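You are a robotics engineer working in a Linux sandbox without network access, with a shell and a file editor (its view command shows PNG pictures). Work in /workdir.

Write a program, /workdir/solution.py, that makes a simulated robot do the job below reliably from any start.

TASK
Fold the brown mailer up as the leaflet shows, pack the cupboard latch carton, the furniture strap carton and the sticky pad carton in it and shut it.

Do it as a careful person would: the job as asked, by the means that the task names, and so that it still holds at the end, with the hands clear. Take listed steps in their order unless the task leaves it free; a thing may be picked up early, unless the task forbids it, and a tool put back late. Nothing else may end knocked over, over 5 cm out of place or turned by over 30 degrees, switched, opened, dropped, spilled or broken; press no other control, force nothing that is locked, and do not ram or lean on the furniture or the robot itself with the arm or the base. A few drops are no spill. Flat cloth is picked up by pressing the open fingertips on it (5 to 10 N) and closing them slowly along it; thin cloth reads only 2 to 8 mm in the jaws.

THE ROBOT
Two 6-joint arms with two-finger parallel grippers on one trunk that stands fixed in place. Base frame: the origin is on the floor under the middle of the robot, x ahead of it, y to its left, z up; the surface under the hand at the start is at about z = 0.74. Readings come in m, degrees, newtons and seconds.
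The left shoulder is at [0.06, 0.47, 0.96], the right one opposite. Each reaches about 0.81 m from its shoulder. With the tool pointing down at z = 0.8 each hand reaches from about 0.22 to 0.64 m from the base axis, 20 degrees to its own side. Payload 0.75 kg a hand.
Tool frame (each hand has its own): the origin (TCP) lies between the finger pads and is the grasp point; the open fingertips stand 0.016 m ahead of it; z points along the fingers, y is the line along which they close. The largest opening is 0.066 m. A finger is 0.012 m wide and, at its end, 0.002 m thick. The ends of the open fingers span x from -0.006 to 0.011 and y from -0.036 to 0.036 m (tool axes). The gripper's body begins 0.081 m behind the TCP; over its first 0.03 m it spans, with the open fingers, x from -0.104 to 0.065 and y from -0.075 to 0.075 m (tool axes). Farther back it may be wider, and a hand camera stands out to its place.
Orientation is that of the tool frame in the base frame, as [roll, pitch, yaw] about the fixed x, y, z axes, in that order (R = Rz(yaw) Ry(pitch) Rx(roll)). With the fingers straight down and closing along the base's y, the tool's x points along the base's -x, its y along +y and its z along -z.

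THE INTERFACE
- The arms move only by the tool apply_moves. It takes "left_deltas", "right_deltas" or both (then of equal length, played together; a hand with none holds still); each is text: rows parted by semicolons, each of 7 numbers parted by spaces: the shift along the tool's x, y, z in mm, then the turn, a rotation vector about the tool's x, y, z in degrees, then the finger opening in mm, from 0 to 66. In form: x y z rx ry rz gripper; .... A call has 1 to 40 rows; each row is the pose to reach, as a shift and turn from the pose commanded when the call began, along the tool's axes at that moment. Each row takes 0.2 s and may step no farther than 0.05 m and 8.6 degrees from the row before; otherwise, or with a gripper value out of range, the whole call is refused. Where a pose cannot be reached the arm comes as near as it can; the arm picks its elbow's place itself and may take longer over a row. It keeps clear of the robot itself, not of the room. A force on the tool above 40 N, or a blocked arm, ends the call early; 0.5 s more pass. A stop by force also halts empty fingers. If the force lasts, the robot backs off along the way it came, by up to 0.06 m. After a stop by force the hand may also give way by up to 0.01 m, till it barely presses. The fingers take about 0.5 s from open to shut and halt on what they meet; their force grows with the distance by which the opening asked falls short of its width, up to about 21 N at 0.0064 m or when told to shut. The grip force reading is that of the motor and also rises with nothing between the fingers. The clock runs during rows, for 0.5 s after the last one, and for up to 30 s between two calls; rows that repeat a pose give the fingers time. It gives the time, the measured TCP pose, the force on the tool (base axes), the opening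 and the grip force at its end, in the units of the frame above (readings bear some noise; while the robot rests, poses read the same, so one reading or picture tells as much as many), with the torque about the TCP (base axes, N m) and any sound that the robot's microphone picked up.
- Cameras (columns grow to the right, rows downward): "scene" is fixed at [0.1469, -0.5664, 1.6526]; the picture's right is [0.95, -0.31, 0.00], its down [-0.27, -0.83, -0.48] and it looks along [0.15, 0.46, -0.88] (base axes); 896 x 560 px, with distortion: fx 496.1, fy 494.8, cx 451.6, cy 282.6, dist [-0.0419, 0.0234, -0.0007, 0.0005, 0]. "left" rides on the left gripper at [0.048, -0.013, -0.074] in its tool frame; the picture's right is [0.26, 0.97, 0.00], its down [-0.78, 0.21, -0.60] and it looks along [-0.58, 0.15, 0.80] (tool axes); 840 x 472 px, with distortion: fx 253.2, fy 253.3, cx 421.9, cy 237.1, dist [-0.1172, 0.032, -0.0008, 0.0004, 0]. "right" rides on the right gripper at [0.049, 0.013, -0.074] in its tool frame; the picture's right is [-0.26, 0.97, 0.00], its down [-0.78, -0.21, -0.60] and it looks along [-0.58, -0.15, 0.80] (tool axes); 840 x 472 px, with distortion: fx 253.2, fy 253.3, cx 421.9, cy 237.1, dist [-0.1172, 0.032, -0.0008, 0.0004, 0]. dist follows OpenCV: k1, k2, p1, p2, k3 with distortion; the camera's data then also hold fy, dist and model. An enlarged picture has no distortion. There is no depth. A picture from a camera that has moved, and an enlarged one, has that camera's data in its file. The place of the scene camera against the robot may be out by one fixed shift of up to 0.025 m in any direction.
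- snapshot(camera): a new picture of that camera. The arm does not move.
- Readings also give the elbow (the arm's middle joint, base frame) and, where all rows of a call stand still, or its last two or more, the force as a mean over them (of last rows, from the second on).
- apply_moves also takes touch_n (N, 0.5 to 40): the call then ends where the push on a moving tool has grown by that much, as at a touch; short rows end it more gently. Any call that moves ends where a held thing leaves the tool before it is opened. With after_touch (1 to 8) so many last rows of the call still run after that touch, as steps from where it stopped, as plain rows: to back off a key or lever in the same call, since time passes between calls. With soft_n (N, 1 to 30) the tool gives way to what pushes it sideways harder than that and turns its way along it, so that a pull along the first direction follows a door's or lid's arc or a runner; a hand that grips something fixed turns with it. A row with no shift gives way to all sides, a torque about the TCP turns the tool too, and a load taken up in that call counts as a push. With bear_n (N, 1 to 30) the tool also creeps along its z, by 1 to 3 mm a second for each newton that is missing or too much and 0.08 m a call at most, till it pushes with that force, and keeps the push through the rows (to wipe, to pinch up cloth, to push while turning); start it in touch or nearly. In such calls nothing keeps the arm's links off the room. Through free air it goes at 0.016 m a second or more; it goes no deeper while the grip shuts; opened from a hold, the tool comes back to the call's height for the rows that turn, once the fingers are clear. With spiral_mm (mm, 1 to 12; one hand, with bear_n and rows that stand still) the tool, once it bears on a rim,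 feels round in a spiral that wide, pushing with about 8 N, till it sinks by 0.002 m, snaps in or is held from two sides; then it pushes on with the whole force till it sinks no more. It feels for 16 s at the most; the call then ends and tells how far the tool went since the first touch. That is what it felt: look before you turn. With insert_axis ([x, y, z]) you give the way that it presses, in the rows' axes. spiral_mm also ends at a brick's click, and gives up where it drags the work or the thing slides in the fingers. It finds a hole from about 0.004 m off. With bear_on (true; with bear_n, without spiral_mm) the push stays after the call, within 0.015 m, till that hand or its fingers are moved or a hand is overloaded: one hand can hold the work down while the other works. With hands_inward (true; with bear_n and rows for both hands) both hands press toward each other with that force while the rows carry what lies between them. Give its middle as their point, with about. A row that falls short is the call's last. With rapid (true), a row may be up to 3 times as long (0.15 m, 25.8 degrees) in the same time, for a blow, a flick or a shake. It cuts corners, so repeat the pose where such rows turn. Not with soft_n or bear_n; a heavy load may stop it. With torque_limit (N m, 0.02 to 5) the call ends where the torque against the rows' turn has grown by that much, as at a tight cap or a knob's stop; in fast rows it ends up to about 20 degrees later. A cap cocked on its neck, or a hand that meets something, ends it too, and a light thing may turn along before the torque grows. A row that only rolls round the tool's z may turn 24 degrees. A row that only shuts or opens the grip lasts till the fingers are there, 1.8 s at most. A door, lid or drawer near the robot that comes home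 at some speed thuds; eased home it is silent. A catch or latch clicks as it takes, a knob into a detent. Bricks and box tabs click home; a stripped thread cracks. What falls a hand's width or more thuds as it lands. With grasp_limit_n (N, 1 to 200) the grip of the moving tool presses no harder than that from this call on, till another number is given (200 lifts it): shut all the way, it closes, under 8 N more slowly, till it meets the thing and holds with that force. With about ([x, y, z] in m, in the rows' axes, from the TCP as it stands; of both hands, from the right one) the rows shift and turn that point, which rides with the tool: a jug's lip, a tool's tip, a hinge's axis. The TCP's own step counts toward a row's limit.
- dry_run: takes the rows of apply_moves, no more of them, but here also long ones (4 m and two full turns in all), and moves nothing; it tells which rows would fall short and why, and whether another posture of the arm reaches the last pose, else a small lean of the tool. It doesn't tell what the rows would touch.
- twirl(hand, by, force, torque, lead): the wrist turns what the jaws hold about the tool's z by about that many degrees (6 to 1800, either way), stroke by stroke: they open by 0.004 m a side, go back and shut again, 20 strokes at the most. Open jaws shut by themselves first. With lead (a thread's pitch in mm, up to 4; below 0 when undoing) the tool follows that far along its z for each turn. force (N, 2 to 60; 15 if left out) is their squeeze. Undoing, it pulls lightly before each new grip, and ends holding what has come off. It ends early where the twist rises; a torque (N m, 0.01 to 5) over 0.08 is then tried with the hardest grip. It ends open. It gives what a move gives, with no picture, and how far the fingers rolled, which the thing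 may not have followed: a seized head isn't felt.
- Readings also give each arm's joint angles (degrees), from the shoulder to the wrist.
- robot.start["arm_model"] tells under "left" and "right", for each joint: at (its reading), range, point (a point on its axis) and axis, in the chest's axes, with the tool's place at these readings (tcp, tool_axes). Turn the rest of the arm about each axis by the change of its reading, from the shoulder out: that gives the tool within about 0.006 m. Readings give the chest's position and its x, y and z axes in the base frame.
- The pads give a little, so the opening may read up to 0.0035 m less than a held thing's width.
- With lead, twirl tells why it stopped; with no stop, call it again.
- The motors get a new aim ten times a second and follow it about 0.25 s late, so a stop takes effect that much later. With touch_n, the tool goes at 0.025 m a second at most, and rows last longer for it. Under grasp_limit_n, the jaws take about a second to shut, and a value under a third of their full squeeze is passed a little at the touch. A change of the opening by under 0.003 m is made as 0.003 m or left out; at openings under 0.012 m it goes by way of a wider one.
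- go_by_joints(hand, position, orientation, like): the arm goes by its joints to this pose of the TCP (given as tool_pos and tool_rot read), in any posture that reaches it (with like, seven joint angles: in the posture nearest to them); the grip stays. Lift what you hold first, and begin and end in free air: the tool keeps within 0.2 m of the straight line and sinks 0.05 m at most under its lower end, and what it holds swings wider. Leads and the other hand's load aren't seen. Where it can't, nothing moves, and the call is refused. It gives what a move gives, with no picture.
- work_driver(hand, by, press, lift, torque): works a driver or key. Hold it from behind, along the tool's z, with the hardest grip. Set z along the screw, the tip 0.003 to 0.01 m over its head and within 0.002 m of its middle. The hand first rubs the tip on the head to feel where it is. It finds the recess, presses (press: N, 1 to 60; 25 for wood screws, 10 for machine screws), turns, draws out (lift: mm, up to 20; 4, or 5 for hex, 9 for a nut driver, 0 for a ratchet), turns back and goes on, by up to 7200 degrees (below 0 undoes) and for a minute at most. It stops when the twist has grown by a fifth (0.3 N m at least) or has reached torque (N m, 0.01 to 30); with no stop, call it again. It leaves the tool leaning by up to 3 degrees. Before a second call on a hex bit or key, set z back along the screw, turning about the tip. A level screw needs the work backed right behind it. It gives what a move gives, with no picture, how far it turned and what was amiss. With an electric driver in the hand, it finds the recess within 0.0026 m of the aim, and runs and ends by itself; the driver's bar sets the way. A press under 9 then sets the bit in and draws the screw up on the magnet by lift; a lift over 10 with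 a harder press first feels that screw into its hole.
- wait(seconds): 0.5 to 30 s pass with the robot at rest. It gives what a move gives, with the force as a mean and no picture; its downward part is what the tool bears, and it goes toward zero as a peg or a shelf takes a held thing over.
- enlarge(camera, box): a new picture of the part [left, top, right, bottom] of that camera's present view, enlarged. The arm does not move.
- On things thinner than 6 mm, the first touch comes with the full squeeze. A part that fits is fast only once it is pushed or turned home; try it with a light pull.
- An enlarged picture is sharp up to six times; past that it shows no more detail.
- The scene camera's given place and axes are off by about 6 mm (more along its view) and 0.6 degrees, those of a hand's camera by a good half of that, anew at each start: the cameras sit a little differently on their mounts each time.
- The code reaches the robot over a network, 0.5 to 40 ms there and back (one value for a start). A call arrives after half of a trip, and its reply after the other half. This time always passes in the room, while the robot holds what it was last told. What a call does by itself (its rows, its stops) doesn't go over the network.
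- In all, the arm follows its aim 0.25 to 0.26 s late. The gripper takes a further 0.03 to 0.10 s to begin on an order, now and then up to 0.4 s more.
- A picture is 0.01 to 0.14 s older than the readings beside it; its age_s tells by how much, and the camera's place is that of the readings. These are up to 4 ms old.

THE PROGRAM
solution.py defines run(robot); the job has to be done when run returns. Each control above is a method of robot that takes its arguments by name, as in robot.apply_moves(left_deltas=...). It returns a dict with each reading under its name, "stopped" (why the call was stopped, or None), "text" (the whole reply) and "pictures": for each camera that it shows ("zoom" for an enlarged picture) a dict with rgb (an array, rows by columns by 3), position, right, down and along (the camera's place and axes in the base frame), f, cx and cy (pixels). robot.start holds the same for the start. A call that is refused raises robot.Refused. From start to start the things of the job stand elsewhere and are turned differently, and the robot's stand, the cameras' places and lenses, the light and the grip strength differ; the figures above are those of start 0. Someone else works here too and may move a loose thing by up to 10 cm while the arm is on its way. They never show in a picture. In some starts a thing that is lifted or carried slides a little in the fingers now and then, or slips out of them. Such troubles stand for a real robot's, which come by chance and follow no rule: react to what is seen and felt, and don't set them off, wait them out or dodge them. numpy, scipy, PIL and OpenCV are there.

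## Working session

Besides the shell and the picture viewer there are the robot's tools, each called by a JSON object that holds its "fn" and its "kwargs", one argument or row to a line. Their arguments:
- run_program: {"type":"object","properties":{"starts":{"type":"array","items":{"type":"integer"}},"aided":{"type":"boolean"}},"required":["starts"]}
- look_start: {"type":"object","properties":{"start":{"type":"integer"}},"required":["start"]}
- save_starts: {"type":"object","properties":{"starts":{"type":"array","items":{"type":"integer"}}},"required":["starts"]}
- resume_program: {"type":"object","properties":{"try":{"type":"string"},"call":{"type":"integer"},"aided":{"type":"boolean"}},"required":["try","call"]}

Start 0 reads:
t: 0.0
left_tool_pos: [0.3491, 0.0435, 0.9686]
left_tool_rot: [179.2, -0.6, 179.7]
left_wrist_force: [-0.1, 0.2, 0.2]
left_ft_torque: [0.0, -0.02, -0.04]
left_gripper_width: 0.0659
left_gripper_force: 0.1
left_joint angles: [55.8, 34.4, 0.0, 56.7, 0.1, 89.9, 55.5]
left_elbow: [0.1831, 0.2892, 1.1743]
right_tool_pos: [0.3847, -0.3799, 0.9705]
right_tool_rot: [-179.6, -0.8, -179.9]
right_wrist_force: [0.5, 0.1, -0.7]
right_ft_torque: [0.0, 0.01, -0.02]
right_gripper_width: 0.0659
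right_gripper_force: 0.0
right_joint angles: [15.6, -1.0, 0.0, 108.6, -0.1, 73.3, 15.5]
right_elbow: [0.1119, -0.4551, 1.2612]
chest position: [-0.0001, -0.0001, 0.9599]
chest axes: [[1.0, -0.0004, 0.0], [0.0004, 1.0, 0.0], [0.0, 0.0, 1.0]]
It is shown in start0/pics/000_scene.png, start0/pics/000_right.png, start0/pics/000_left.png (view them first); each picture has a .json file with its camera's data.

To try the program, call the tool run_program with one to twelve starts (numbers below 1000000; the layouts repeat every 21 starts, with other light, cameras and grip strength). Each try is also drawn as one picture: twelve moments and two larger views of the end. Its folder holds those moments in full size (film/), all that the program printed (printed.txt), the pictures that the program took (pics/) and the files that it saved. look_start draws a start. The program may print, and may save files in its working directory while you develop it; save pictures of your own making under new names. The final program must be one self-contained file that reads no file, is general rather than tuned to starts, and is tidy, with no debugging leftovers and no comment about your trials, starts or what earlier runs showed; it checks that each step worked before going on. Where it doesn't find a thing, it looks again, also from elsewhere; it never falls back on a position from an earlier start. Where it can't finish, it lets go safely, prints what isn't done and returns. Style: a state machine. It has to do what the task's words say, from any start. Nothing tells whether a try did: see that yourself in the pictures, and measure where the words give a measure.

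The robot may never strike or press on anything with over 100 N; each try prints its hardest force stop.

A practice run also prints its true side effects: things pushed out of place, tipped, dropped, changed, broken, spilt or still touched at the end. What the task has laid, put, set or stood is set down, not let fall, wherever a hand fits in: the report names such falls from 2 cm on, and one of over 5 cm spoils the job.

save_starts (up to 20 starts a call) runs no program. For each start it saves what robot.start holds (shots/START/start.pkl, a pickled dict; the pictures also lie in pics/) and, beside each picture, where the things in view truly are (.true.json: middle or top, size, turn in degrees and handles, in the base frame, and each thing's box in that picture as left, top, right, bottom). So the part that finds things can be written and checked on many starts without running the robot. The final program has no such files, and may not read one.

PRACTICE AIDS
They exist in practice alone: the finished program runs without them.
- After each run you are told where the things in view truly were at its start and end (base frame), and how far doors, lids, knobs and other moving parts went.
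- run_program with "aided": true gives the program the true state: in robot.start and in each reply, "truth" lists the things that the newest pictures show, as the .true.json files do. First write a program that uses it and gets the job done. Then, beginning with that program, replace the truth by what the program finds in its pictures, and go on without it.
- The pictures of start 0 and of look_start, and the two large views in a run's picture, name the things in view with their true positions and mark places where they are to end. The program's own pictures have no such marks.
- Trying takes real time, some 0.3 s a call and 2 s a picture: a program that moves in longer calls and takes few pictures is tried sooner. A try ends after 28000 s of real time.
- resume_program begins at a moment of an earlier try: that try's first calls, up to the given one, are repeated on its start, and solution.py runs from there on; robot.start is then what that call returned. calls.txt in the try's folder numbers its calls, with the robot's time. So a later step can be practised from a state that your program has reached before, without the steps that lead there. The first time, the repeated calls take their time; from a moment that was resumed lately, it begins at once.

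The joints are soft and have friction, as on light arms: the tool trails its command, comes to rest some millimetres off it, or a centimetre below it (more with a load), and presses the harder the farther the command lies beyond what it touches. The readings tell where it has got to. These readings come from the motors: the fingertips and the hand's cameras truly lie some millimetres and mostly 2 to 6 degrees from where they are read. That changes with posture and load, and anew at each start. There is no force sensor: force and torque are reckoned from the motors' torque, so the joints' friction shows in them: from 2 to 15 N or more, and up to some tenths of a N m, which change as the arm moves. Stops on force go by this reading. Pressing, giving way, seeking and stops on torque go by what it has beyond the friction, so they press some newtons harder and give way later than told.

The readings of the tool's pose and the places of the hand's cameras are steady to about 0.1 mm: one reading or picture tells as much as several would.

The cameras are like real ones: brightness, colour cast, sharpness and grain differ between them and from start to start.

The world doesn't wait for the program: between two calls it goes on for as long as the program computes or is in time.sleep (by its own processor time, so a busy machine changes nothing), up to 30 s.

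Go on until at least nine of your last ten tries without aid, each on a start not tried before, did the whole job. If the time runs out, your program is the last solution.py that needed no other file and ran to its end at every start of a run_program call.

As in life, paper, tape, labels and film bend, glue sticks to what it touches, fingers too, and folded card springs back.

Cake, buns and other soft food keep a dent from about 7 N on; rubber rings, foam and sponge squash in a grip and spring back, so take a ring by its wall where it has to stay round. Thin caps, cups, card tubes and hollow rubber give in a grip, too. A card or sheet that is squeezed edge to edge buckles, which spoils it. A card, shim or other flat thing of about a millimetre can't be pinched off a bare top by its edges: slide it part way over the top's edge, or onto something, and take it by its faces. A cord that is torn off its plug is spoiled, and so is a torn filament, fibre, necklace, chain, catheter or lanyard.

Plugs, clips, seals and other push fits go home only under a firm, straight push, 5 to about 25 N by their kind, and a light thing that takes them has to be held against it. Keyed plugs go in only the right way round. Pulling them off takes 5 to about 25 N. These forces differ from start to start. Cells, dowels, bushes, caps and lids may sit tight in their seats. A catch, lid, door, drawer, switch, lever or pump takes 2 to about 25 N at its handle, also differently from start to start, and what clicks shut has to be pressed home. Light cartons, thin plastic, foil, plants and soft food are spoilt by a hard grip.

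```bash
cd /workdir; ls -laR . | head -50; cat start0/pics/*.json; nproc; free -g; python3 -V; pip list 2>/dev/null
```

```text
.:
total 16
drwxr-xr-x  4 agent agent 4096 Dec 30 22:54 .
drwxr-xr-x 22 root  root  4096 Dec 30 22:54 ..
drwxr-xr-x  2 agent agent 4096 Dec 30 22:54 pics
drwxr-xr-x  3 agent agent 4096 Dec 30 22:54 start0

./pics:
total 8
drwxr-xr-x 2 agent agent 4096 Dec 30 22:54 .
drwxr-xr-x 4 agent agent 4096 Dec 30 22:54 ..

./start0:
total 12
drwxr-xr-x 3 agent agent 4096 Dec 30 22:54 .
drwxr-xr-x 4 agent agent 4096 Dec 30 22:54 ..
drwxr-xr-x 2 agent agent 4096 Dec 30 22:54 pics

./start0/pics:
total 1688
drwxr-xr-x 2 agent agent   4096 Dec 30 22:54 .
drwxr-xr-x 3 agent agent   4096 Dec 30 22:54 ..
-rw-r--r-- 1 agent agent    270 Jan  1  1970 000_left.json
-rw-r--r-- 1 agent agent 557558 Jan  1  1970 000_left.png
-rw-r--r-- 1 agent agent    277 Jan  1  1970 000_right.json
-rw-r--r-- 1 agent agent 480677 Jan  1  1970 000_right.png
-rw-r--r-- 1 agent agent    278 Jan  1  1970 000_scene.json
-rw-r--r-- 1 agent agent 661277 Jan  1  1970 000_scene.png
{"position": [0.3012, 0.03, 1.0429], "right": [-0.25, 0.9681, 0.0153], "down": [0.7839, 0.1931, 0.59], "along": [0.5683, 0.1595, -0.8072], "f": 253.2, "cx": 421.9, "cy": 237.1, "fy": 253.3, "dist": [-0.1172, 0.032, -0.0008, 0.0004, 0], "model": "radial", "age_s": 0.083}{"position": [0.3376, -0.3667, 1.0451], "right": [0.255, 0.9669, -0.0103], "down": [0.7846, -0.2007, 0.5866], "along": [0.5651, -0.1578, -0.8098], "f": 253.2, "cx": 421.9, "cy": 237.1, "fy": 253.3, "dist": [-0.1172, 0.032, -0.0008, 0.0004, 0], "model": "radial", "age_s": 0.08}{"position": [0.1469, -0.5664, 1.6526], "right": [0.9506, -0.3103, 0.0], "down": [-0.2723, -0.8342, -0.4796], "along": [0.1488, 0.4559, -0.8775], "f": 496.1, "cx": 451.6, "cy":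 282.6, "fy": 494.8, "dist": [-0.0419, 0.0234, -0.0007, 0.0005, 0], "model": "radial", "age_s": 0.069}2
               total        used        free      shared  buff/cache   available
Mem:               3           0           3           0           0           3
Swap:              0           0           0
Python 3.13.15
```

View /workdir/start0/pics/000_scene.png

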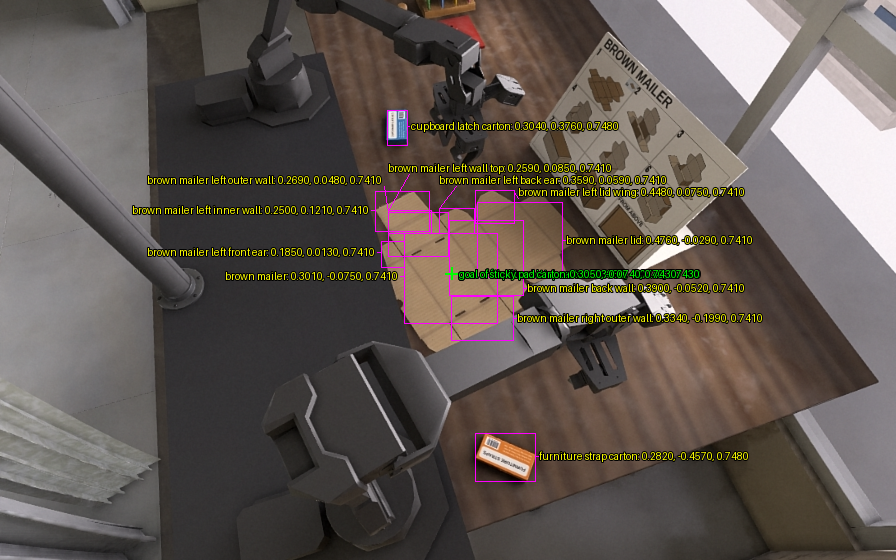

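View /workdir/start0/pics/000_right.png

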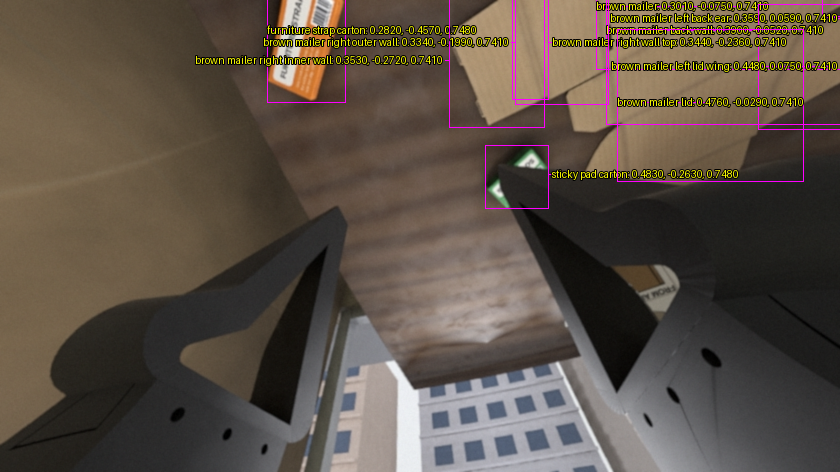

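View /workdir/start0/pics/000_left.png

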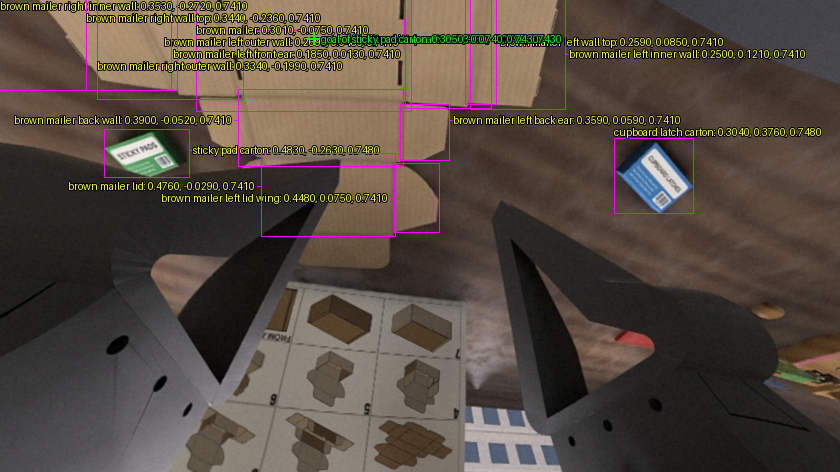

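{"fn": "save_starts", "kwargs": {
  "starts": [0,1,2,3,4,5,6,7,8,9,10,11,12,13,14,15,16,17,18,19]
}}

```text
shots/0: start.pkl, pics/000_scene.true.json, pics/000_right.true.json, pics/000_left.true.json
shots/1: start.pkl, pics/000_scene.true.json, pics/000_right.true.json, pics/000_left.true.json
shots/2: start.pkl, pics/000_scene.true.json, pics/000_right.true.json, pics/000_left.true.json
shots/3: start.pkl, pics/000_scene.true.json, pics/000_right.true.json, pics/000_left.true.json
shots/4: start.pkl, pics/000_scene.true.json, pics/000_right.true.json, pics/000_left.true.json
shots/5: start.pkl, pics/000_scene.true.json, pics/000_right.true.json, pics/000_left.true.json
shots/6: start.pkl, pics/000_scene.true.json, pics/000_right.true.json, pics/000_left.true.json
shots/7: start.pkl, pics/000_scene.true.json, pics/000_right.true.json, pics/000_left.true.json
shots/8: start.pkl, pics/000_scene.true.json, pics/000_right.true.json, pics/000_left.true.json
shots/9: start.pkl, pics/000_scene.true.json, pics/000_right.true.json, pics/000_left.true.json
shots/10: start.pkl, pics/000_scene.true.json, pics/000_right.true.json, pics/000_left.true.json
shots/11: start.pkl, pics/000_scene.true.json, pics/000_right.true.json, pics/000_left.true.json
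shots/12: start.pkl, pics/000_scene.true.json, pics/000_right.true.json, pics/000_left.true.json
shots/13: start.pkl, pics/000_scene.true.json, pics/000_right.true.json, pics/000_left.true.json
shots/14: start.pkl, pics/000_scene.true.json, pics/000_right.true.json, pics/000_left.true.json
shots/15: start.pkl, pics/000_scene.true.json, pics/000_right.true.json, pics/000_left.true.json
shots/16: start.pkl, pics/000_scene.true.json, pics/000_right.true.json, pics/000_left.true.json
shots/17: start.pkl, pics/000_scene.true.json, pics/000_right.true.json, pics/000_left.true.json
shots/18: start.pkl, pics/000_scene.true.json, pics/000_right.true.json, pics/000_left.true.json
shots/19: start.pkl, pics/000_scene.true.json, pics/000_right.true.json, pics/000_left.true.json
```

```bash
cd /workdir; ls -R shots | head -30; cat shots/0/pics/*scene*.true.json; python3 -c "
import pickle
d=pickle.load(open('shots/0/start.pkl','rb'))
for k,v in d.items():
    if k!='pictures': print(k,':',v)
print({k:list(v.keys()) for k,v in d['pictures'].items()})
"; python3 -c "import numpy,scipy,cv2,PIL; print(numpy.__version__,scipy.__version__,cv2.__version__,PIL.__version__)"; python3 -c "import mujoco"; python3 -c "import matplotlib"; which gcc g++ cc
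```

```text
shots:
0
1
10
11
12
13
14
15
16
17
18
19
2
3
4
5
6
7
8
9

shots/0:
pics
start.pkl

shots/0/pics:
000_left.json
000_left.png
000_left.true.json
{"time_s": 0.0, "things": [{"name": "brown mailer", "centre": [0.301, -0.075, 0.741], "size": [0.186, 0.113, 0.003], "yaw": -75.0, "tilt": 0, "foot_top_z": [0.74, 0.743], "box": [404, 233, 497, 323]}, {"name": "cupboard latch carton", "centre": [0.304, 0.376, 0.748], "size": [0.105, 0.05, 0.017], "yaw": 76.0, "tilt": 0, "foot_top_z": [0.74, 0.757], "box": [387, 110, 407, 145]}, {"name": "brown mailer inside", "top": [0.305, -0.074, 0.743], "size": [0.142, 0.086], "yaw": -75.0}, {"name": "furniture strap carton", "centre": [0.282, -0.457, 0.748], "size": [0.095, 0.046, 0.016], "yaw": 139.0, "tilt": 0, "foot_top_z": [0.74, 0.756], "box": [475, 433, 535, 481]}, {"name": "sticky pad carton", "centre": [0.483, -0.263, 0.748], "size": [0.07, 0.042, 0.016], "yaw": 124.0, "tilt": 0, "foot_top_z": [0.74, 0.756]}, {"name": "brown mailer left back ear", "centre": [0.359, 0.059, 0.741], "handles": [[0.35, 0.076, 0.741]], "moves": "turns", "axis": [0.97, 0.26, 0.0], "pivot": [0.367, 0.035, 0.741], "now": 0.0, "shut_open": [90.0, 0.0], "box": [439, 208, 474, 233]}, {"name": "brown mailer left outer wall", "centre": [0.269, 0.048, 0.741], "moves": "turns", "axis": [0.97, 0.26, 0.0], "pivot": [0.278, 0.015, 0.741], "now": -0.0, "shut_open": [90.0, 0.0], "box": [388, 212, 448, 256]}, {"name": "brown mailer left wall top", "centre": [0.259, 0.085, 0.741], "moves": "turns", "axis": [0.97, 0.26, 0.0], "pivot": [0.26, 0.082, 0.741], "now": 0.0, "shut_open": [90.0, 0.0], "box": [388, 210, 431, 233]}, {"name": "brown mailer left lid wing", "centre": [0.448, 0.075, 0.741], "handles": [[0.452, 0.103, 0.741]], "moves": "turns", "axis": [0.97,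 0.26, 0.0], "pivot": [0.453, 0.05, 0.741], "now": 0.0, "shut_open": [90.0, 0.0], "box": [475, 190, 514, 223]}, {"name": "brown mailer back wall", "centre": [0.39, -0.052, 0.741], "moves": "turns", "axis": [0.26, -0.97, 0.0], "pivot": [0.356, -0.061, 0.741], "now": -0.0, "shut_open": [90.0, 0.0], "box": [449, 220, 523, 295]}, {"name": "brown mailer right inner wall", "centre": [0.353, -0.272, 0.741], "handles": [[0.36, -0.297, 0.741]], "moves": "turns", "axis": [-0.97, -0.26, 0.0], "pivot": [0.345, -0.239, 0.741], "now": 0.0, "shut_open": [90.0, 0.0]}, {"name": "brown mailer left inner wall", "centre": [0.25, 0.121, 0.741], "handles": [[0.243, 0.146, 0.741]], "moves": "turns", "axis": [0.97, 0.26, 0.0], "pivot": [0.258, 0.088, 0.741], "now": 0.0, "shut_open": [90.0, 0.0], "box": [375, 191, 429, 231]}, {"name": "brown mailer right wall top", "centre": [0.344, -0.236, 0.741], "moves": "turns", "axis": [-0.97, -0.26, 0.0], "pivot": [0.343, -0.232, 0.741], "now": 0.0, "shut_open": [90.0, 0.0]}, {"name": "brown mailer lid", "centre": [0.476, -0.029, 0.741], "moves": "turns", "axis": [0.26, -0.97, 0.0], "pivot": [0.423, -0.043, 0.741], "now": -0.0, "shut_open": [90.0, 0.0], "box": [477, 202, 562, 277]}, {"name": "brown mailer left front ear", "centre": [0.185, 0.013, 0.741], "handles": [[0.184, 0.033, 0.741]], "moves": "turns", "axis": [0.97, 0.26, 0.0], "pivot": [0.19, -0.012, 0.741], "now": -0.0, "shut_open": [90.0, 0.0], "box": [381, 241, 404, 267]}, {"name": "brown mailer right outer wall", "centre": [0.334, -0.199, 0.741], "moves": "turns", "axis": [-0.97, -0.26, 0.0], "pivot": [0.325, -0.166, 0.741], "now": -0.0, "shut_open": [90.0, 0.0], "box": [451, 296, 513, 340]}]}stopped : None
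text : t: 0.0
left_tool_pos: [0.3491, 0.0435, 0.9686]
left_tool_rot: [179.2, -0.6, 179.7]
left_wrist_force: [-0.1, 0.2, 0.2]
left_ft_torque: [0.0, -0.02, -0.04]
left_gripper_width: 0.0659
left_gripper_force: 0.1
left_joint angles: [55.8, 34.4, 0.0, 56.7, 0.1, 89.9, 55.5]
left_elbow: [0.1831, 0.2892, 1.1743]
right_tool_pos: [0.3847, -0.3799, 0.9705]
right_tool_rot: [-179.6, -0.8, -179.9]
right_wrist_force: [0.5, 0.1, -0.7]
right_ft_torque: [0.0, 0.01, -0.02]
right_gripper_width: 0.0659
right_gripper_force: 0.0
right_joint angles: [15.6, -1.0, 0.0, 108.6, -0.1, 73.3, 15.5]
right_elbow: [0.1119, -0.4551, 1.2612]
chest position: [-0.0001, -0.0001, 0.9599]
chest axes: [[1.0, -0.0004, 0.0], [0.0004, 1.0, 0.0], [0.0, 0.0, 1.0]]
t : 0.0
left_tool_pos : [0.3491, 0.0435, 0.9686]
left_tool_rot : [179.2, -0.6, 179.7]
left_wrist_force : [-0.1, 0.2, 0.2]
left_ft_torque : [0.0, -0.02, -0.04]
left_gripper_width : 0.0659
left_gripper_force : 0.1
left_joint angles : [55.8, 34.4, 0.0, 56.7, 0.1, 89.9, 55.5]
left_elbow : [0.1831, 0.2892, 1.1743]
right_tool_pos : [0.3847, -0.3799, 0.9705]
right_tool_rot : [-179.6, -0.8, -179.9]
right_wrist_force : [0.5, 0.1, -0.7]
right_ft_torque : [0.0, 0.01, -0.02]
right_gripper_width : 0.0659
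right_gripper_force : 0.0
right_joint angles : [15.6, -1.0, 0.0, 108.6, -0.1, 73.3, 15.5]
right_elbow : [0.1119, -0.4551, 1.2612]
chest position : [-0.0001, -0.0001, 0.9599]
chest axes : [[1.0, -0.0004, 0.0], [0.0004, 1.0, 0.0], [0.0, 0.0, 1.0]]
arm_model : {'left': {'at': [55.84, 34.4, 0.0, 56.68, 0.12, 89.93, 55.49], 'range': [[-175.0, 175.0], [-104.0, 70.0], [0.0, 0.0], [2.0, 178.0], [-175.0, 175.0], [-105.0, 126.0], [-175.0, 175.0]], 'point': [[0.06, 0.47, -0.0481], [0.06, 0.47, 0.0], [0.06, 0.47, 0.0], [0.1828, 0.2891, 0.2139], [0.2951, 0.1236, 0.2101], [0.3512, 0.0409, 0.2082], [0.35, 0.0423, 0.1035]], 'axis': [[0.0, 0.0, -1.0], [0.8274, 0.5616, 0.0], [0.0, 0.0, 0.0], [0.8274, 0.5616, 0.0], [-0.5615, 0.8273, 0.0188], [0.8274, 0.5616, -0.002], [0.0115, -0.0134, 0.9998]], 'slides': [False, False, False, False, False, False, False], 'tcp': [0.349, 0.0436, 0.0085], 'tool_axes': [[-0.9999, 0.0052, 0.0108], [0.0053, 0.9999, 0.0133], [-0.0107, 0.0134, -0.9999]]}, 'right': {'at': [15.6, -1.0, 0.0, 108.61, -0.13, 73.26, 15.51], 'range': [[-175.0, 175.0], [-104.0, 70.0], [0.0, 0.0], [2.0, 178.0], [-175.0, 175.0], [-105.0, 126.0], [-175.0, 175.0]], 'point': [[0.06, -0.47, -0.048], [0.06, -0.47, 0.0], [0.06, -0.47, 0.0], [0.1123, -0.4554, 0.301], [0.2959, -0.4041, 0.2405], [0.3877, -0.3785, 0.2102], [0.3862, -0.3791, 0.1055]], 'axis': [[0.0, 0.0, 1.0], [-0.269, 0.9631, 0.0], [0.0, 0.0, 0.0], [-0.269, 0.9631, 0.0], [0.918, 0.2564, -0.3027], [-0.2696, 0.963, -0.0021], [-0.0142, -0.0061, -0.9999]], 'slides': [False, False, False, False, False, False, False], 'tcp': [0.385, -0.3797, 0.0105], 'tool_axes': [[-0.9999, -0.0014, 0.0134], [-0.0015, 1.0, -0.0061], [-0.0134, -0.0061, -0.9999]]}}
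{'scene': ['position', 'right', 'down', 'along', 'f', 'cx', 'cy', 'fy', 'dist', 'model', 'age_s', 'rgb'], 'right': ['position', 'right', 'down', 'along', 'f', 'cx', 'cy', 'fy', 'dist', 'model', 'age_s', 'rgb'], 'left': ['position', 'right', 'down', 'along', 'f', 'cx', 'cy', 'fy', 'dist', 'model', 'age_s', 'rgb']}
2.3.5 1.16.1 4.12.0 12.3.0Traceback (most recent call last):
  File "<string>", line 1, in <module>
    import matplotlib
ModuleNotFoundError: No module named 'matplotlib'
which: no gcc in (/usr/local/sbin:/usr/local/bin:/usr/sbin:/usr/bin:/sbin:/bin)
which: no g++ in (/usr/local/sbin:/usr/local/bin:/usr/sbin:/usr/bin:/sbin:/bin)
which: no cc in (/usr/local/sbin:/usr/local/bin:/usr/sbin:/usr/bin:/sbin:/bin)
```

```bash
cd /workdir; mkdir -p v; python3 - <<'E'
import pickle,numpy as np,cv2
ims=[pickle.load(open(f'shots/{s}/start.pkl','rb'))['pictures']['scene']['rgb'] for s in range(20)]
for k in range(0,20,4):
    im=np.vstack([np.hstack(ims[k:k+2]),np.hstack(ims[k+2:k+4])])
    cv2.imwrite(f'v/sc{k}.png',im[:,:,::-1])
E
```

```text
(no output)
```

View /workdir/v/sc0.png

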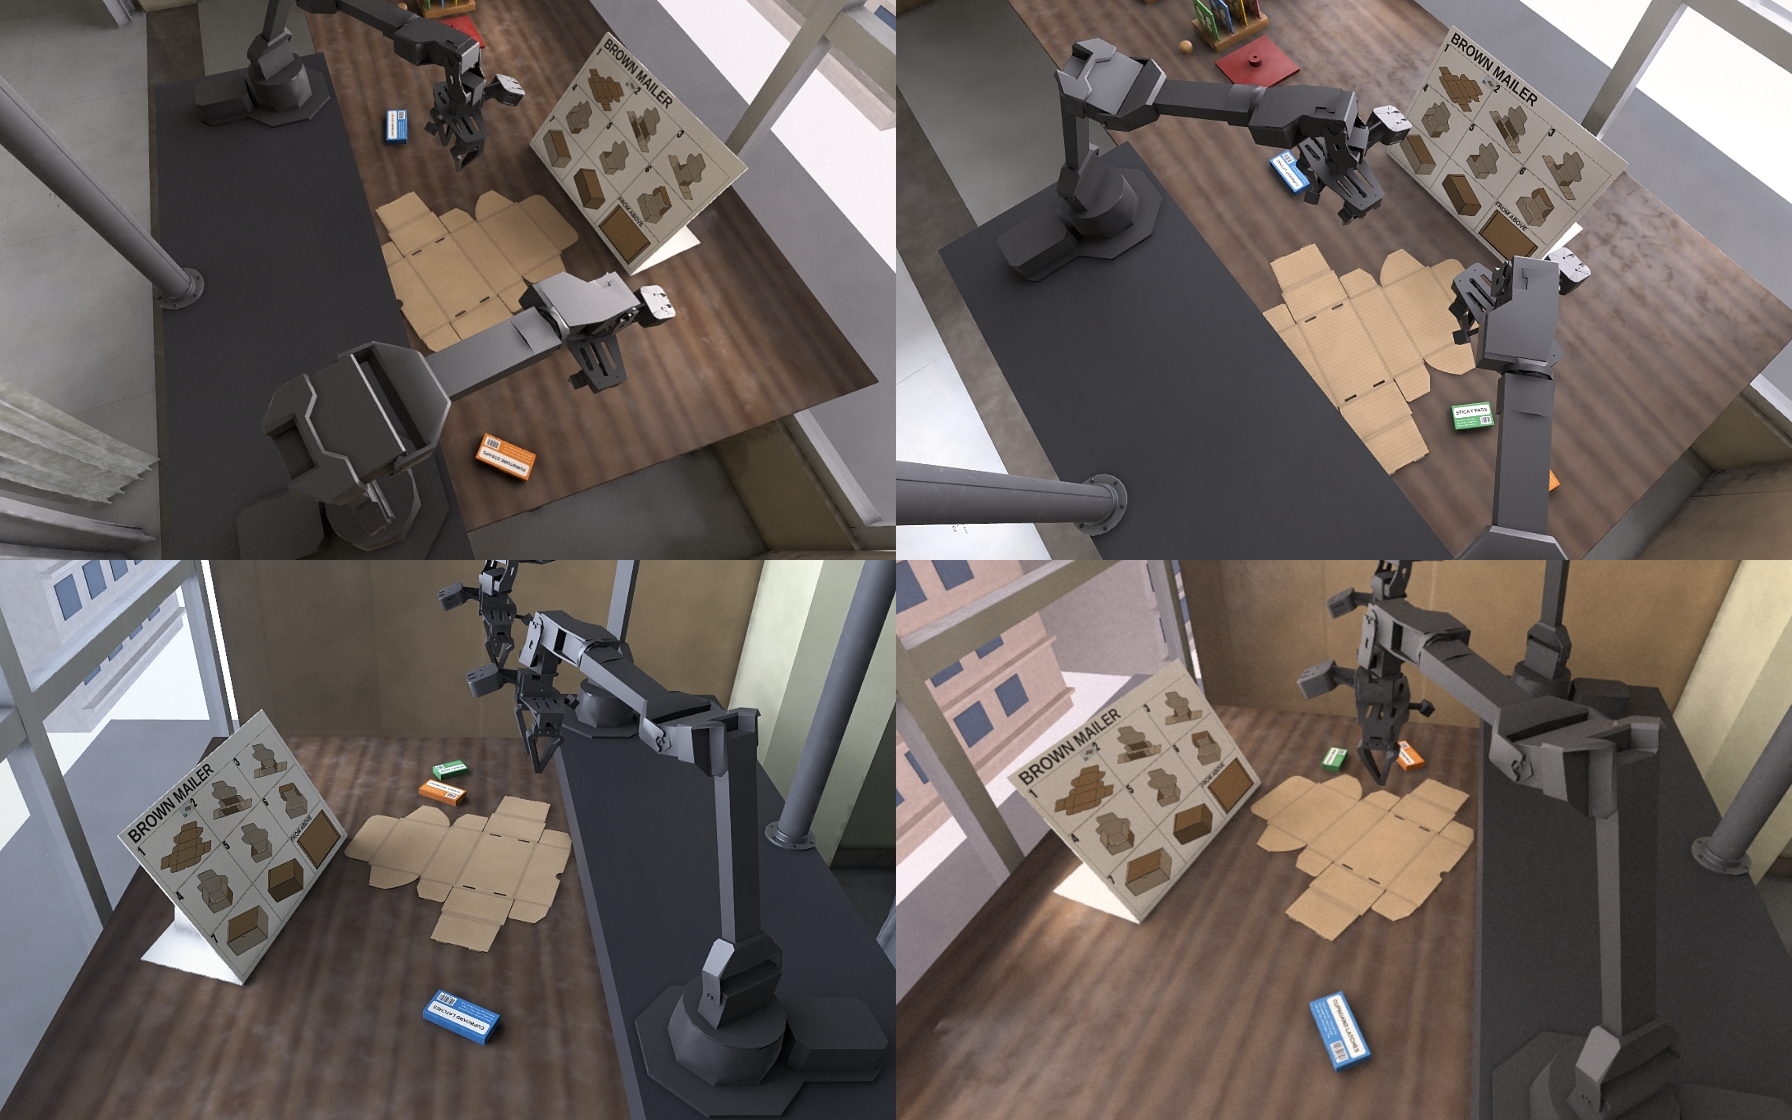

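View /workdir/v/sc4.png

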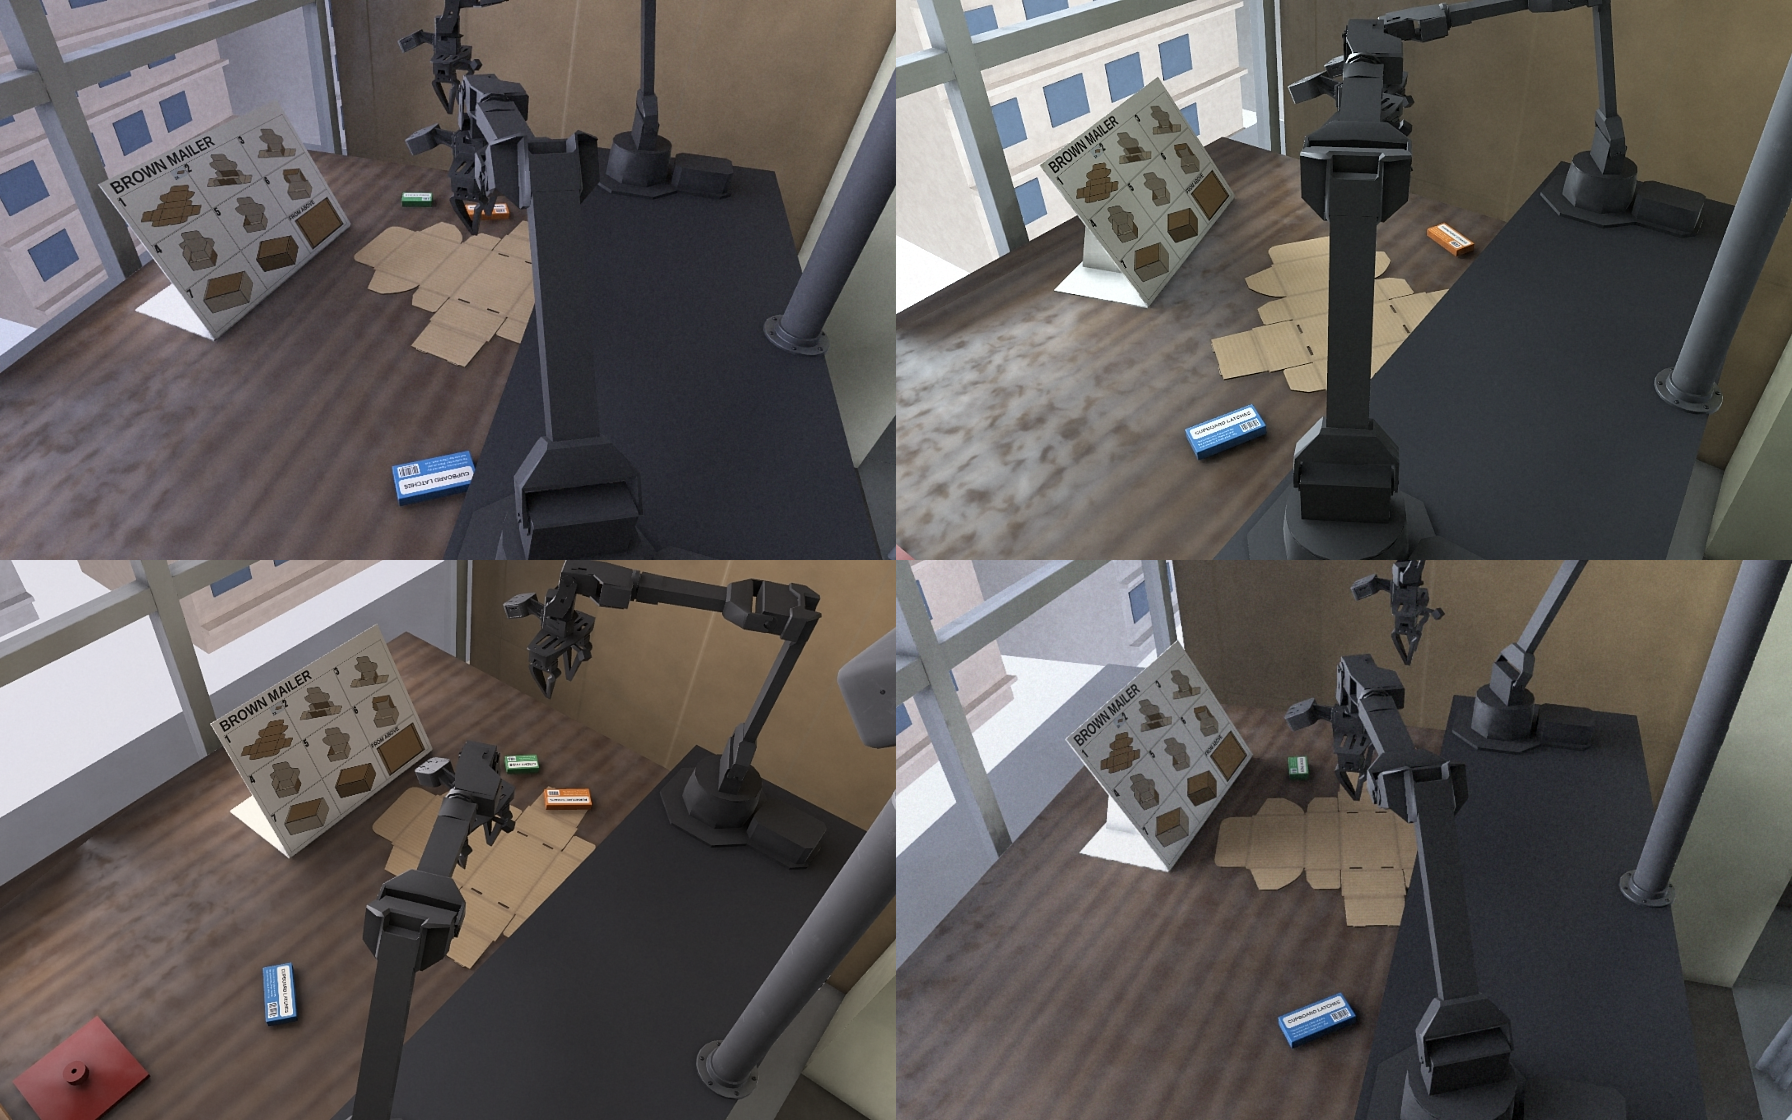

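```bash
cd /workdir; cat > solution.py <<'E'
import numpy as np, cv2
def run(robot):
    print([a for a in dir(robot) if not a.startswith('_')])
    p=robot.start['pictures']['scene']
    for i,box in enumerate([[110,140,360,430],[150,210,260,320],[200,170,310,280],[170,270,280,380],[230,230,350,350],[190,320,310,420],[335,225,585,400]]):
        r=robot.enlarge(camera='scene',box=box)
        print(r.keys(), r['pictures']['zoom']['rgb'].shape, {k:v for k,v in r['pictures']['zoom'].items() if k!='rgb'})
    print(robot.start.get('truth'))
    r=robot.apply_moves(left_deltas='0 0 0 0 0 0 0')
    print(r['text']); print(r.keys()); print(r['pictures'].keys())
    r=robot.snapshot(camera='left')
    print(r['text']); print(r.keys())
    r=robot.dry_run(left_deltas='0 0 100 0 0 0 0')
    print(r['text']); print(r.keys())
E
```

```text
(no output)
```

{"fn": "run_program", "kwargs": {
  "starts": [2],
  "aided": true
}}

```text
start 2: the program ran to its end; ended at 1 s after 10 calls; force stops 0; side effects: none; picture: runs/002_start2/film.png
truly, at the start (base frame, m): brown mailer middle [0.323, -0.035, 0.741], turned -109.0 degrees; cupboard latch carton middle [0.394, 0.347, 0.748], turned -29.0 degrees; brown mailer inside top [0.327, -0.036, 0.743], turned -109.0 degrees; furniture strap carton middle [0.433, -0.279, 0.748], turned 149.0 degrees; sticky pad carton middle [0.417, -0.375, 0.748], turned 26.0 degrees; brown mailer left front ear middle [0.275, 0.103, 0.741], turned to -0.0 degrees (shut 90.0, open 0.0); brown mailer left outer wall middle [0.364, 0.087, 0.741], turned to -0.0 degrees (shut 90.0, open 0.0); brown mailer front wall middle [0.237, -0.006, 0.741], turned to 0.0 degrees (shut 90.0, open 0.0); brown mailer left wall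 top middle [0.376, 0.123, 0.741], turned to 0.0 degrees (shut 90.0, open 0.0); brown mailer left inner wall middle [0.388, 0.158, 0.741], turned to 0.0 degrees (shut 90.0, open 0.0); brown mailer right inner wall middle [0.258, -0.227, 0.741], turned to 0.0 degrees (shut 90.0, open 0.0); brown mailer right wall top middle [0.27, -0.192, 0.741], turned to 0.0 degrees (shut 90.0, open 0.0); brown mailer right back ear middle [0.371, -0.172, 0.741], turned to 0.0 degrees (shut 90.0, open 0.0); brown mailer right outer wall middle [0.282, -0.156, 0.741], turned to -0.0 degrees (shut 90.0, open 0.0); brown mailer left back ear middle [0.445, 0.046, 0.741], turned to 0.0 degrees (shut 90.0, open 0.0); brown mailer right lid wing middle [0.459, -0.194, 0.741], turned to 0.0 degrees (shut 90.0, open 0.0)
truly, at the end (base frame, m): brown mailer middle [0.323, -0.035, 0.741], turned -109.0 degrees; cupboard latch carton middle [0.394, 0.347, 0.748], turned -29.0 degrees; brown mailer inside top [0.327, -0.036, 0.743], turned -109.0 degrees; furniture strap carton middle [0.433, -0.279, 0.748], turned 149.0 degrees; sticky pad carton middle [0.417, -0.375, 0.748], turned 26.0 degrees; brown mailer left front ear middle [0.275, 0.103, 0.741], turned to -0.0 degrees (shut 90.0, open 0.0); brown mailer left outer wall middle [0.364, 0.087, 0.741], turned to -0.0 degrees (shut 90.0, open 0.0); brown mailer front wall middle [0.237, -0.006, 0.741], turned to 0.0 degrees (shut 90.0, open 0.0); brown mailer left wall top middle [0.376, 0.123, 0.741], turned to 0.0 degrees (shut 90.0, open 0.0); brown mailer left inner wall middle [0.388, 0.158, 0.741], turned to 0.0 degrees (shut 90.0, open 0.0); brown mailer right inner wall middle [0.258, -0.227, 0.741], turned to 0.0 degrees (shut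 90.0, open 0.0); brown mailer right wall top middle [0.27, -0.192, 0.741], turned to 0.0 degrees (shut 90.0, open 0.0); brown mailer right back ear middle [0.371, -0.172, 0.741], turned to 0.0 degrees (shut 90.0, open 0.0); brown mailer right outer wall middle [0.282, -0.156, 0.741], turned to -0.0 degrees (shut 90.0, open 0.0); brown mailer left back ear middle [0.445, 0.046, 0.741], turned to 0.0 degrees (shut 90.0, open 0.0); brown mailer right lid wing middle [0.459, -0.194, 0.741], turned to 0.0 degrees (shut 90.0, open 0.0)
truly, parts that move: brown mailer left front ear turns from 90 (shut) to 0 (open) degrees: -0 at the start, -0 to -0 on the way, -0 at the end; brown mailer left outer wall turns from 90 (shut) to 0 (open) degrees: -0 at the start, -0 to -0 on the way, -0 at the end; brown mailer front wall turns from 90 (shut) to 0 (open) degrees: 0 at the start, 0 to 0 on the way, 0 at the end; brown mailer left wall top turns from 90 (shut) to 0 (open) degrees: 0 at the start, 0 to 0 on the way, 0 at the end; brown mailer left inner wall turns from 90 (shut) to 0 (open) degrees: 0 at the start, 0 to 0 on the way, 0 at the end; brown mailer right inner wall turns from 90 (shut) to 0 (open) degrees: 0 at the start, 0 to 0 on the way, 0 at the end; brown mailer right wall top turns from 90 (shut) to 0 (open) degrees: 0 at the start, 0 to 0 on the way, 0 at the end; brown mailer right back ear turns from 90 (shut) to 0 (open) degrees: 0 at the start, 0 to 0 on the way, 0 at the end
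: 'turns', 'axis': [-0.95, 0.32, 0.0], 'pivot': [0.271, -0.188, 0.741], 'now': 0.0, 'shut_open': [90.0, 0.0]}, {'name': 'brown mailer right back ear', 'centre': [0.371, -0.172, 0.741], 'handles': [[0.361, -0.189, 0.741]], 'moves': 'turns', 'axis': [-0.95, 0.32, 0.0], 'pivot': [0.381, -0.149, 0.741], 'now': 0.0, 'shut_open': [90.0, 0.0]}, {'name': 'brown mailer right outer wall', 'centre': [0.282, -0.156, 0.741], 'moves': 'turns', 'axis': [-0.95, 0.32, 0.0], 'pivot': [0.293, -0.123, 0.741], 'now': -0.0, 'shut_open': [90.0, 0.0]}, {'name': 'brown mailer left back ear', 'centre': [0.445, 0.046, 0.741], 'handles': [[0.447, 0.065, 0.741]], 'moves': 'turns', 'axis': [0.95, -0.32, 0.0], 'pivot': [0.439, 0.021, 0.741], 'now': 0.0, 'shut_open': [90.0, 0.0]}, {'name': 'brown mailer right lid wing', 'centre': [0.459, -0.194, 0.741], 'handles': [[0.461, -0.223, 0.741]], 'moves': 'turns', 'axis': [-0.95, 0.32, 0.0], 'pivot': [0.466, -0.169, 0.741], 'now': 0.0, 'shut_open': [90.0, 0.0]}]
t: 1.4
left_tool_pos: [0.2778, 0.0791, 1.0529]
left_tool_rot: [179.2, -0.5, 179.8]
left_wrist_force: [-0.1, 0.4, 0.9]
left_mean force: [0.02, 0.03, -0.11]
left_ft_torque: [-0.03, -0.06, 0.04]
left_gripper_width: 0.0
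left_gripper_force: 16.5
left_joint angles: [60.9, 18.5, 0.0, 66.3, 0.1, 96.1, 60.6]
left_elbow: [0.1339, 0.337, 1.226]
right_tool_pos: [0.3248, -0.263, 1.0684]
right_tool_rot: [-179.6, -0.6, -179.9]
right_wrist_force: [1.3, 0.1, 2.0]
right_mean force: [1.05, 0.87, 1.24]
right_ft_torque: [-0.01, 0.12, 0.03]
right_gripper_width: 0.066
right_gripper_force: 0.1
right_joint angles: [38.0, -4.0, 0.0, 93.0, 0.1, 91.7, 37.9]
right_elbow: [0.0909, -0.446, 1.263]
left joints allow a turn about the tool's z of: [230.0, -110.0]
chest position: [-0.0001, 0.0001, 0.96]
chest axes: [[1.0, 0.0, 0.0], [0.0, 1.0, 0.0], [0.0, 0.0, 1.0]]
dict_keys(['stopped', 'text', 't', 'left_tool_pos', 'left_tool_rot', 'left_wrist_force', 'left_mean force', 'left_ft_torque', 'left_gripper_width', 'left_gripper_force', 'left_joint angles', 'left_elbow', 'right_tool_pos', 'right_tool_rot', 'right_wrist_force', 'right_mean force', 'right_ft_torque', 'right_gripper_width', 'right_gripper_force', 'right_joint angles', 'right_elbow', "left joints allow a turn about the tool's z of", 'chest position', 'chest axes', 'truth', 'pictures'])
dict_keys([])
taken
dict_keys(['stopped', 'text', 'taken', 'truth', 'pictures'])
every row is in reach
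dict_keys(['stopped', 'text', 'every row is in reach', 'truth', 'pictures'])
```

```bash
cd /workdir; ls -R runs/002_start2; cat runs/002_start2/calls.txt; head -c 2500 runs/002_start2/printed.txt
```

```text
runs/002_start2:
calls.txt
film
film.png
pics
printed.txt
solution.py

runs/002_start2/film:
00_0s.png
01_0s.png
02_0s.png
03_0s.png
04_0s.png
05_0s.png
06_1s.png
07_1s.png
08_1s.png
09_1s.png
10_1s.png
11_1s.png

runs/002_start2/pics:
000_left.json
000_left.png
000_right.json
000_right.png
000_scene.json
000_scene.png
001_zoom.json
001_zoom.png
002_zoom.json
002_zoom.png
003_zoom.json
003_zoom.png
004_zoom.json
004_zoom.png
005_zoom.json
005_zoom.png
006_zoom.json
006_zoom.png
007_zoom.json
007_zoom.png
009_left.json
009_left.png
1 0.1 s enlarge
2 0.1 s enlarge
3 0.1 s enlarge
4 0.1 s enlarge
5 0.2 s enlarge
6 0.2 s enlarge
7 0.2 s enlarge
8 1.4 s apply_moves
9 1.4 s snapshot
10 1.4 s dry_run
['Refused', 'start']
dict_keys(['stopped', 'text', '1.92 times; it has an f, cx and cy of its own', 'truth', 'pictures']) (563, 896, 3) {'position': array([0.4059, 1.052 , 1.6142]), 'right': array([-1.    , -0.0069,  0.    ]), 'down': array([-0.0041,  0.6   , -0.8   ]), 'along': array([ 0.0055, -0.8   , -0.6   ]), 'f': 1378.7, 'cx': 866.8, 'cy': 276.5, 'age_s': 0.027}
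dict_keys(['stopped', 'text', '5.07 times; it has an f, cx and cy of its own', 'truth', 'pictures']) (563, 896, 3) {'position': array([0.4059, 1.052 , 1.6142]), 'right': array([-1.    , -0.0069,  0.    ]), 'down': array([-0.0041,  0.6   , -0.8   ]), 'along': array([ 0.0055, -0.8   , -0.6   ]), 'f': 3645.6, 'cx': 1705.0, 'cy': 371.0, 'age_s': 0.024}
dict_keys(['stopped', 'text', '5.08 times; it has an f, cx and cy of its own', 'truth', 'pictures']) (563, 896, 3) {'position': array([0.4059, 1.052 , 1.6142]), 'right': array([-1.    , -0.0069,  0.    ]), 'down': array([-0.0041,  0.6   , -0.8   ]), 'along': array([ 0.0055, -0.8   , -0.6   ]), 'f': 3651.0, 'cx': 1450.3, 'cy': 576.1, 'age_s': 0.021}
dict_keys(['stopped', 'text', '5.07 times; it has an f, cx and cy of its own', 'truth', 'pictures']) (563, 896, 3) {'position': array([0.4059, 1.052 , 1.6142]), 'right': array([-1.    , -0.0069,  0.    ]), 'down': array([-0.0041,  0.6   , -0.8   ]), 'along': array([ 0.0055, -0.8   , -0.6   ]), 'f': 3645.6, 'cx': 1602.8, 'cy': 63.9, 'age_s': 0.041}
dict_keys(['stopped', 'text', '4.66 times; it has an f, cx and cy of its own', 'truth', 'pictures']) (563, 896, 3) {'position': array([0.4059, 1.052 , 1.6142]), 'right': array([-1.    , -0.0069,  0.    ]), 'down': array([-0.0041,  0.6   , -0.8   ]), 'along': array([ 0.0055, -0.8   , -0.6   ]), 'f': 3351.8, 'cx': 1203.7, 'cy': 246.5, 'age_s': 0.037}
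dict_keys(['stopped', 'text', '5.56 times; it has an f, cx and cy of its own', 'truth', 'pictures']) (563, 896, 3) {'position': array([0.4059, 1.052 , 1.6142]), 'right': array([-1.    , -0.0069,  0.    ]), 'down': array([-0.0041,  0.6   , -0.8   ]), 'along': array([ 0.0055, -0.8   , -0.6   ]), 'f': 3999.2, 'cx': 1575.0, 'cy': -209.0, 'age_s': 0.024}
dict_keys(['stopped', 'text', '3.20 times; it has an f, cx and cy of its own', 'truth', 'pictures']) (563, 896, 3) {'position': array([0.4059, 1.052 , 1.6142]), 'right': array([-1.    , -0.0069,  0.    ]), 'down': array([-0.0041,  0.6   , -0.8   ]), 'along': array([ 0.0055, -0.8   , -0.6   ]), 'f': 2303.8, 'cx': 420.9, 'cy': 185.0, 'age_s': 0.021}
[{'name': 'brown mailer'
```

View /workdir/runs/002_start2/pics/001_zoom.png

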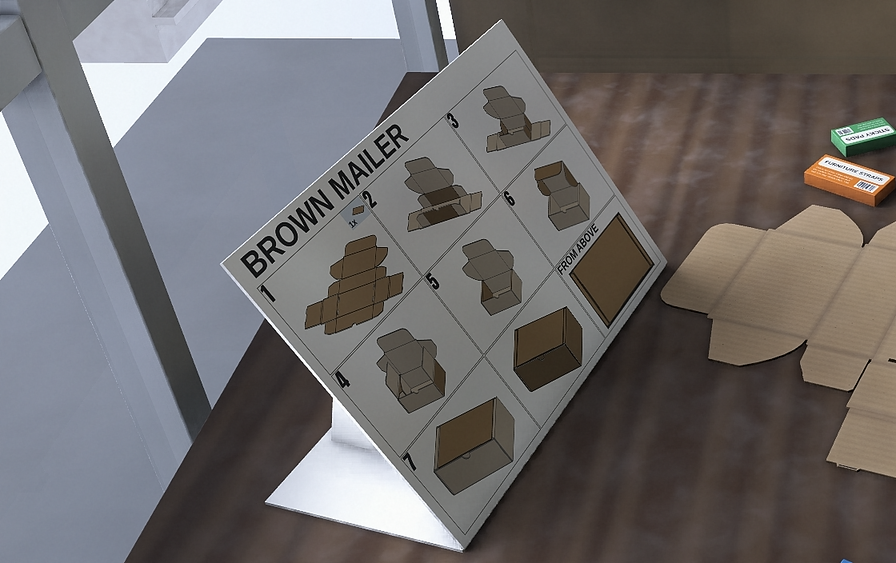

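```bash
cd /workdir; python3 - <<'E'
import cv2,numpy as np
ims=[cv2.imread(f'runs/002_start2/pics/00{i}_zoom.png') for i in (2,3,4,5)]
cv2.imwrite('v/a.png',np.vstack([np.hstack(ims[:2]),np.hstack(ims[2:])]))
E
```

```text
(no output)
```

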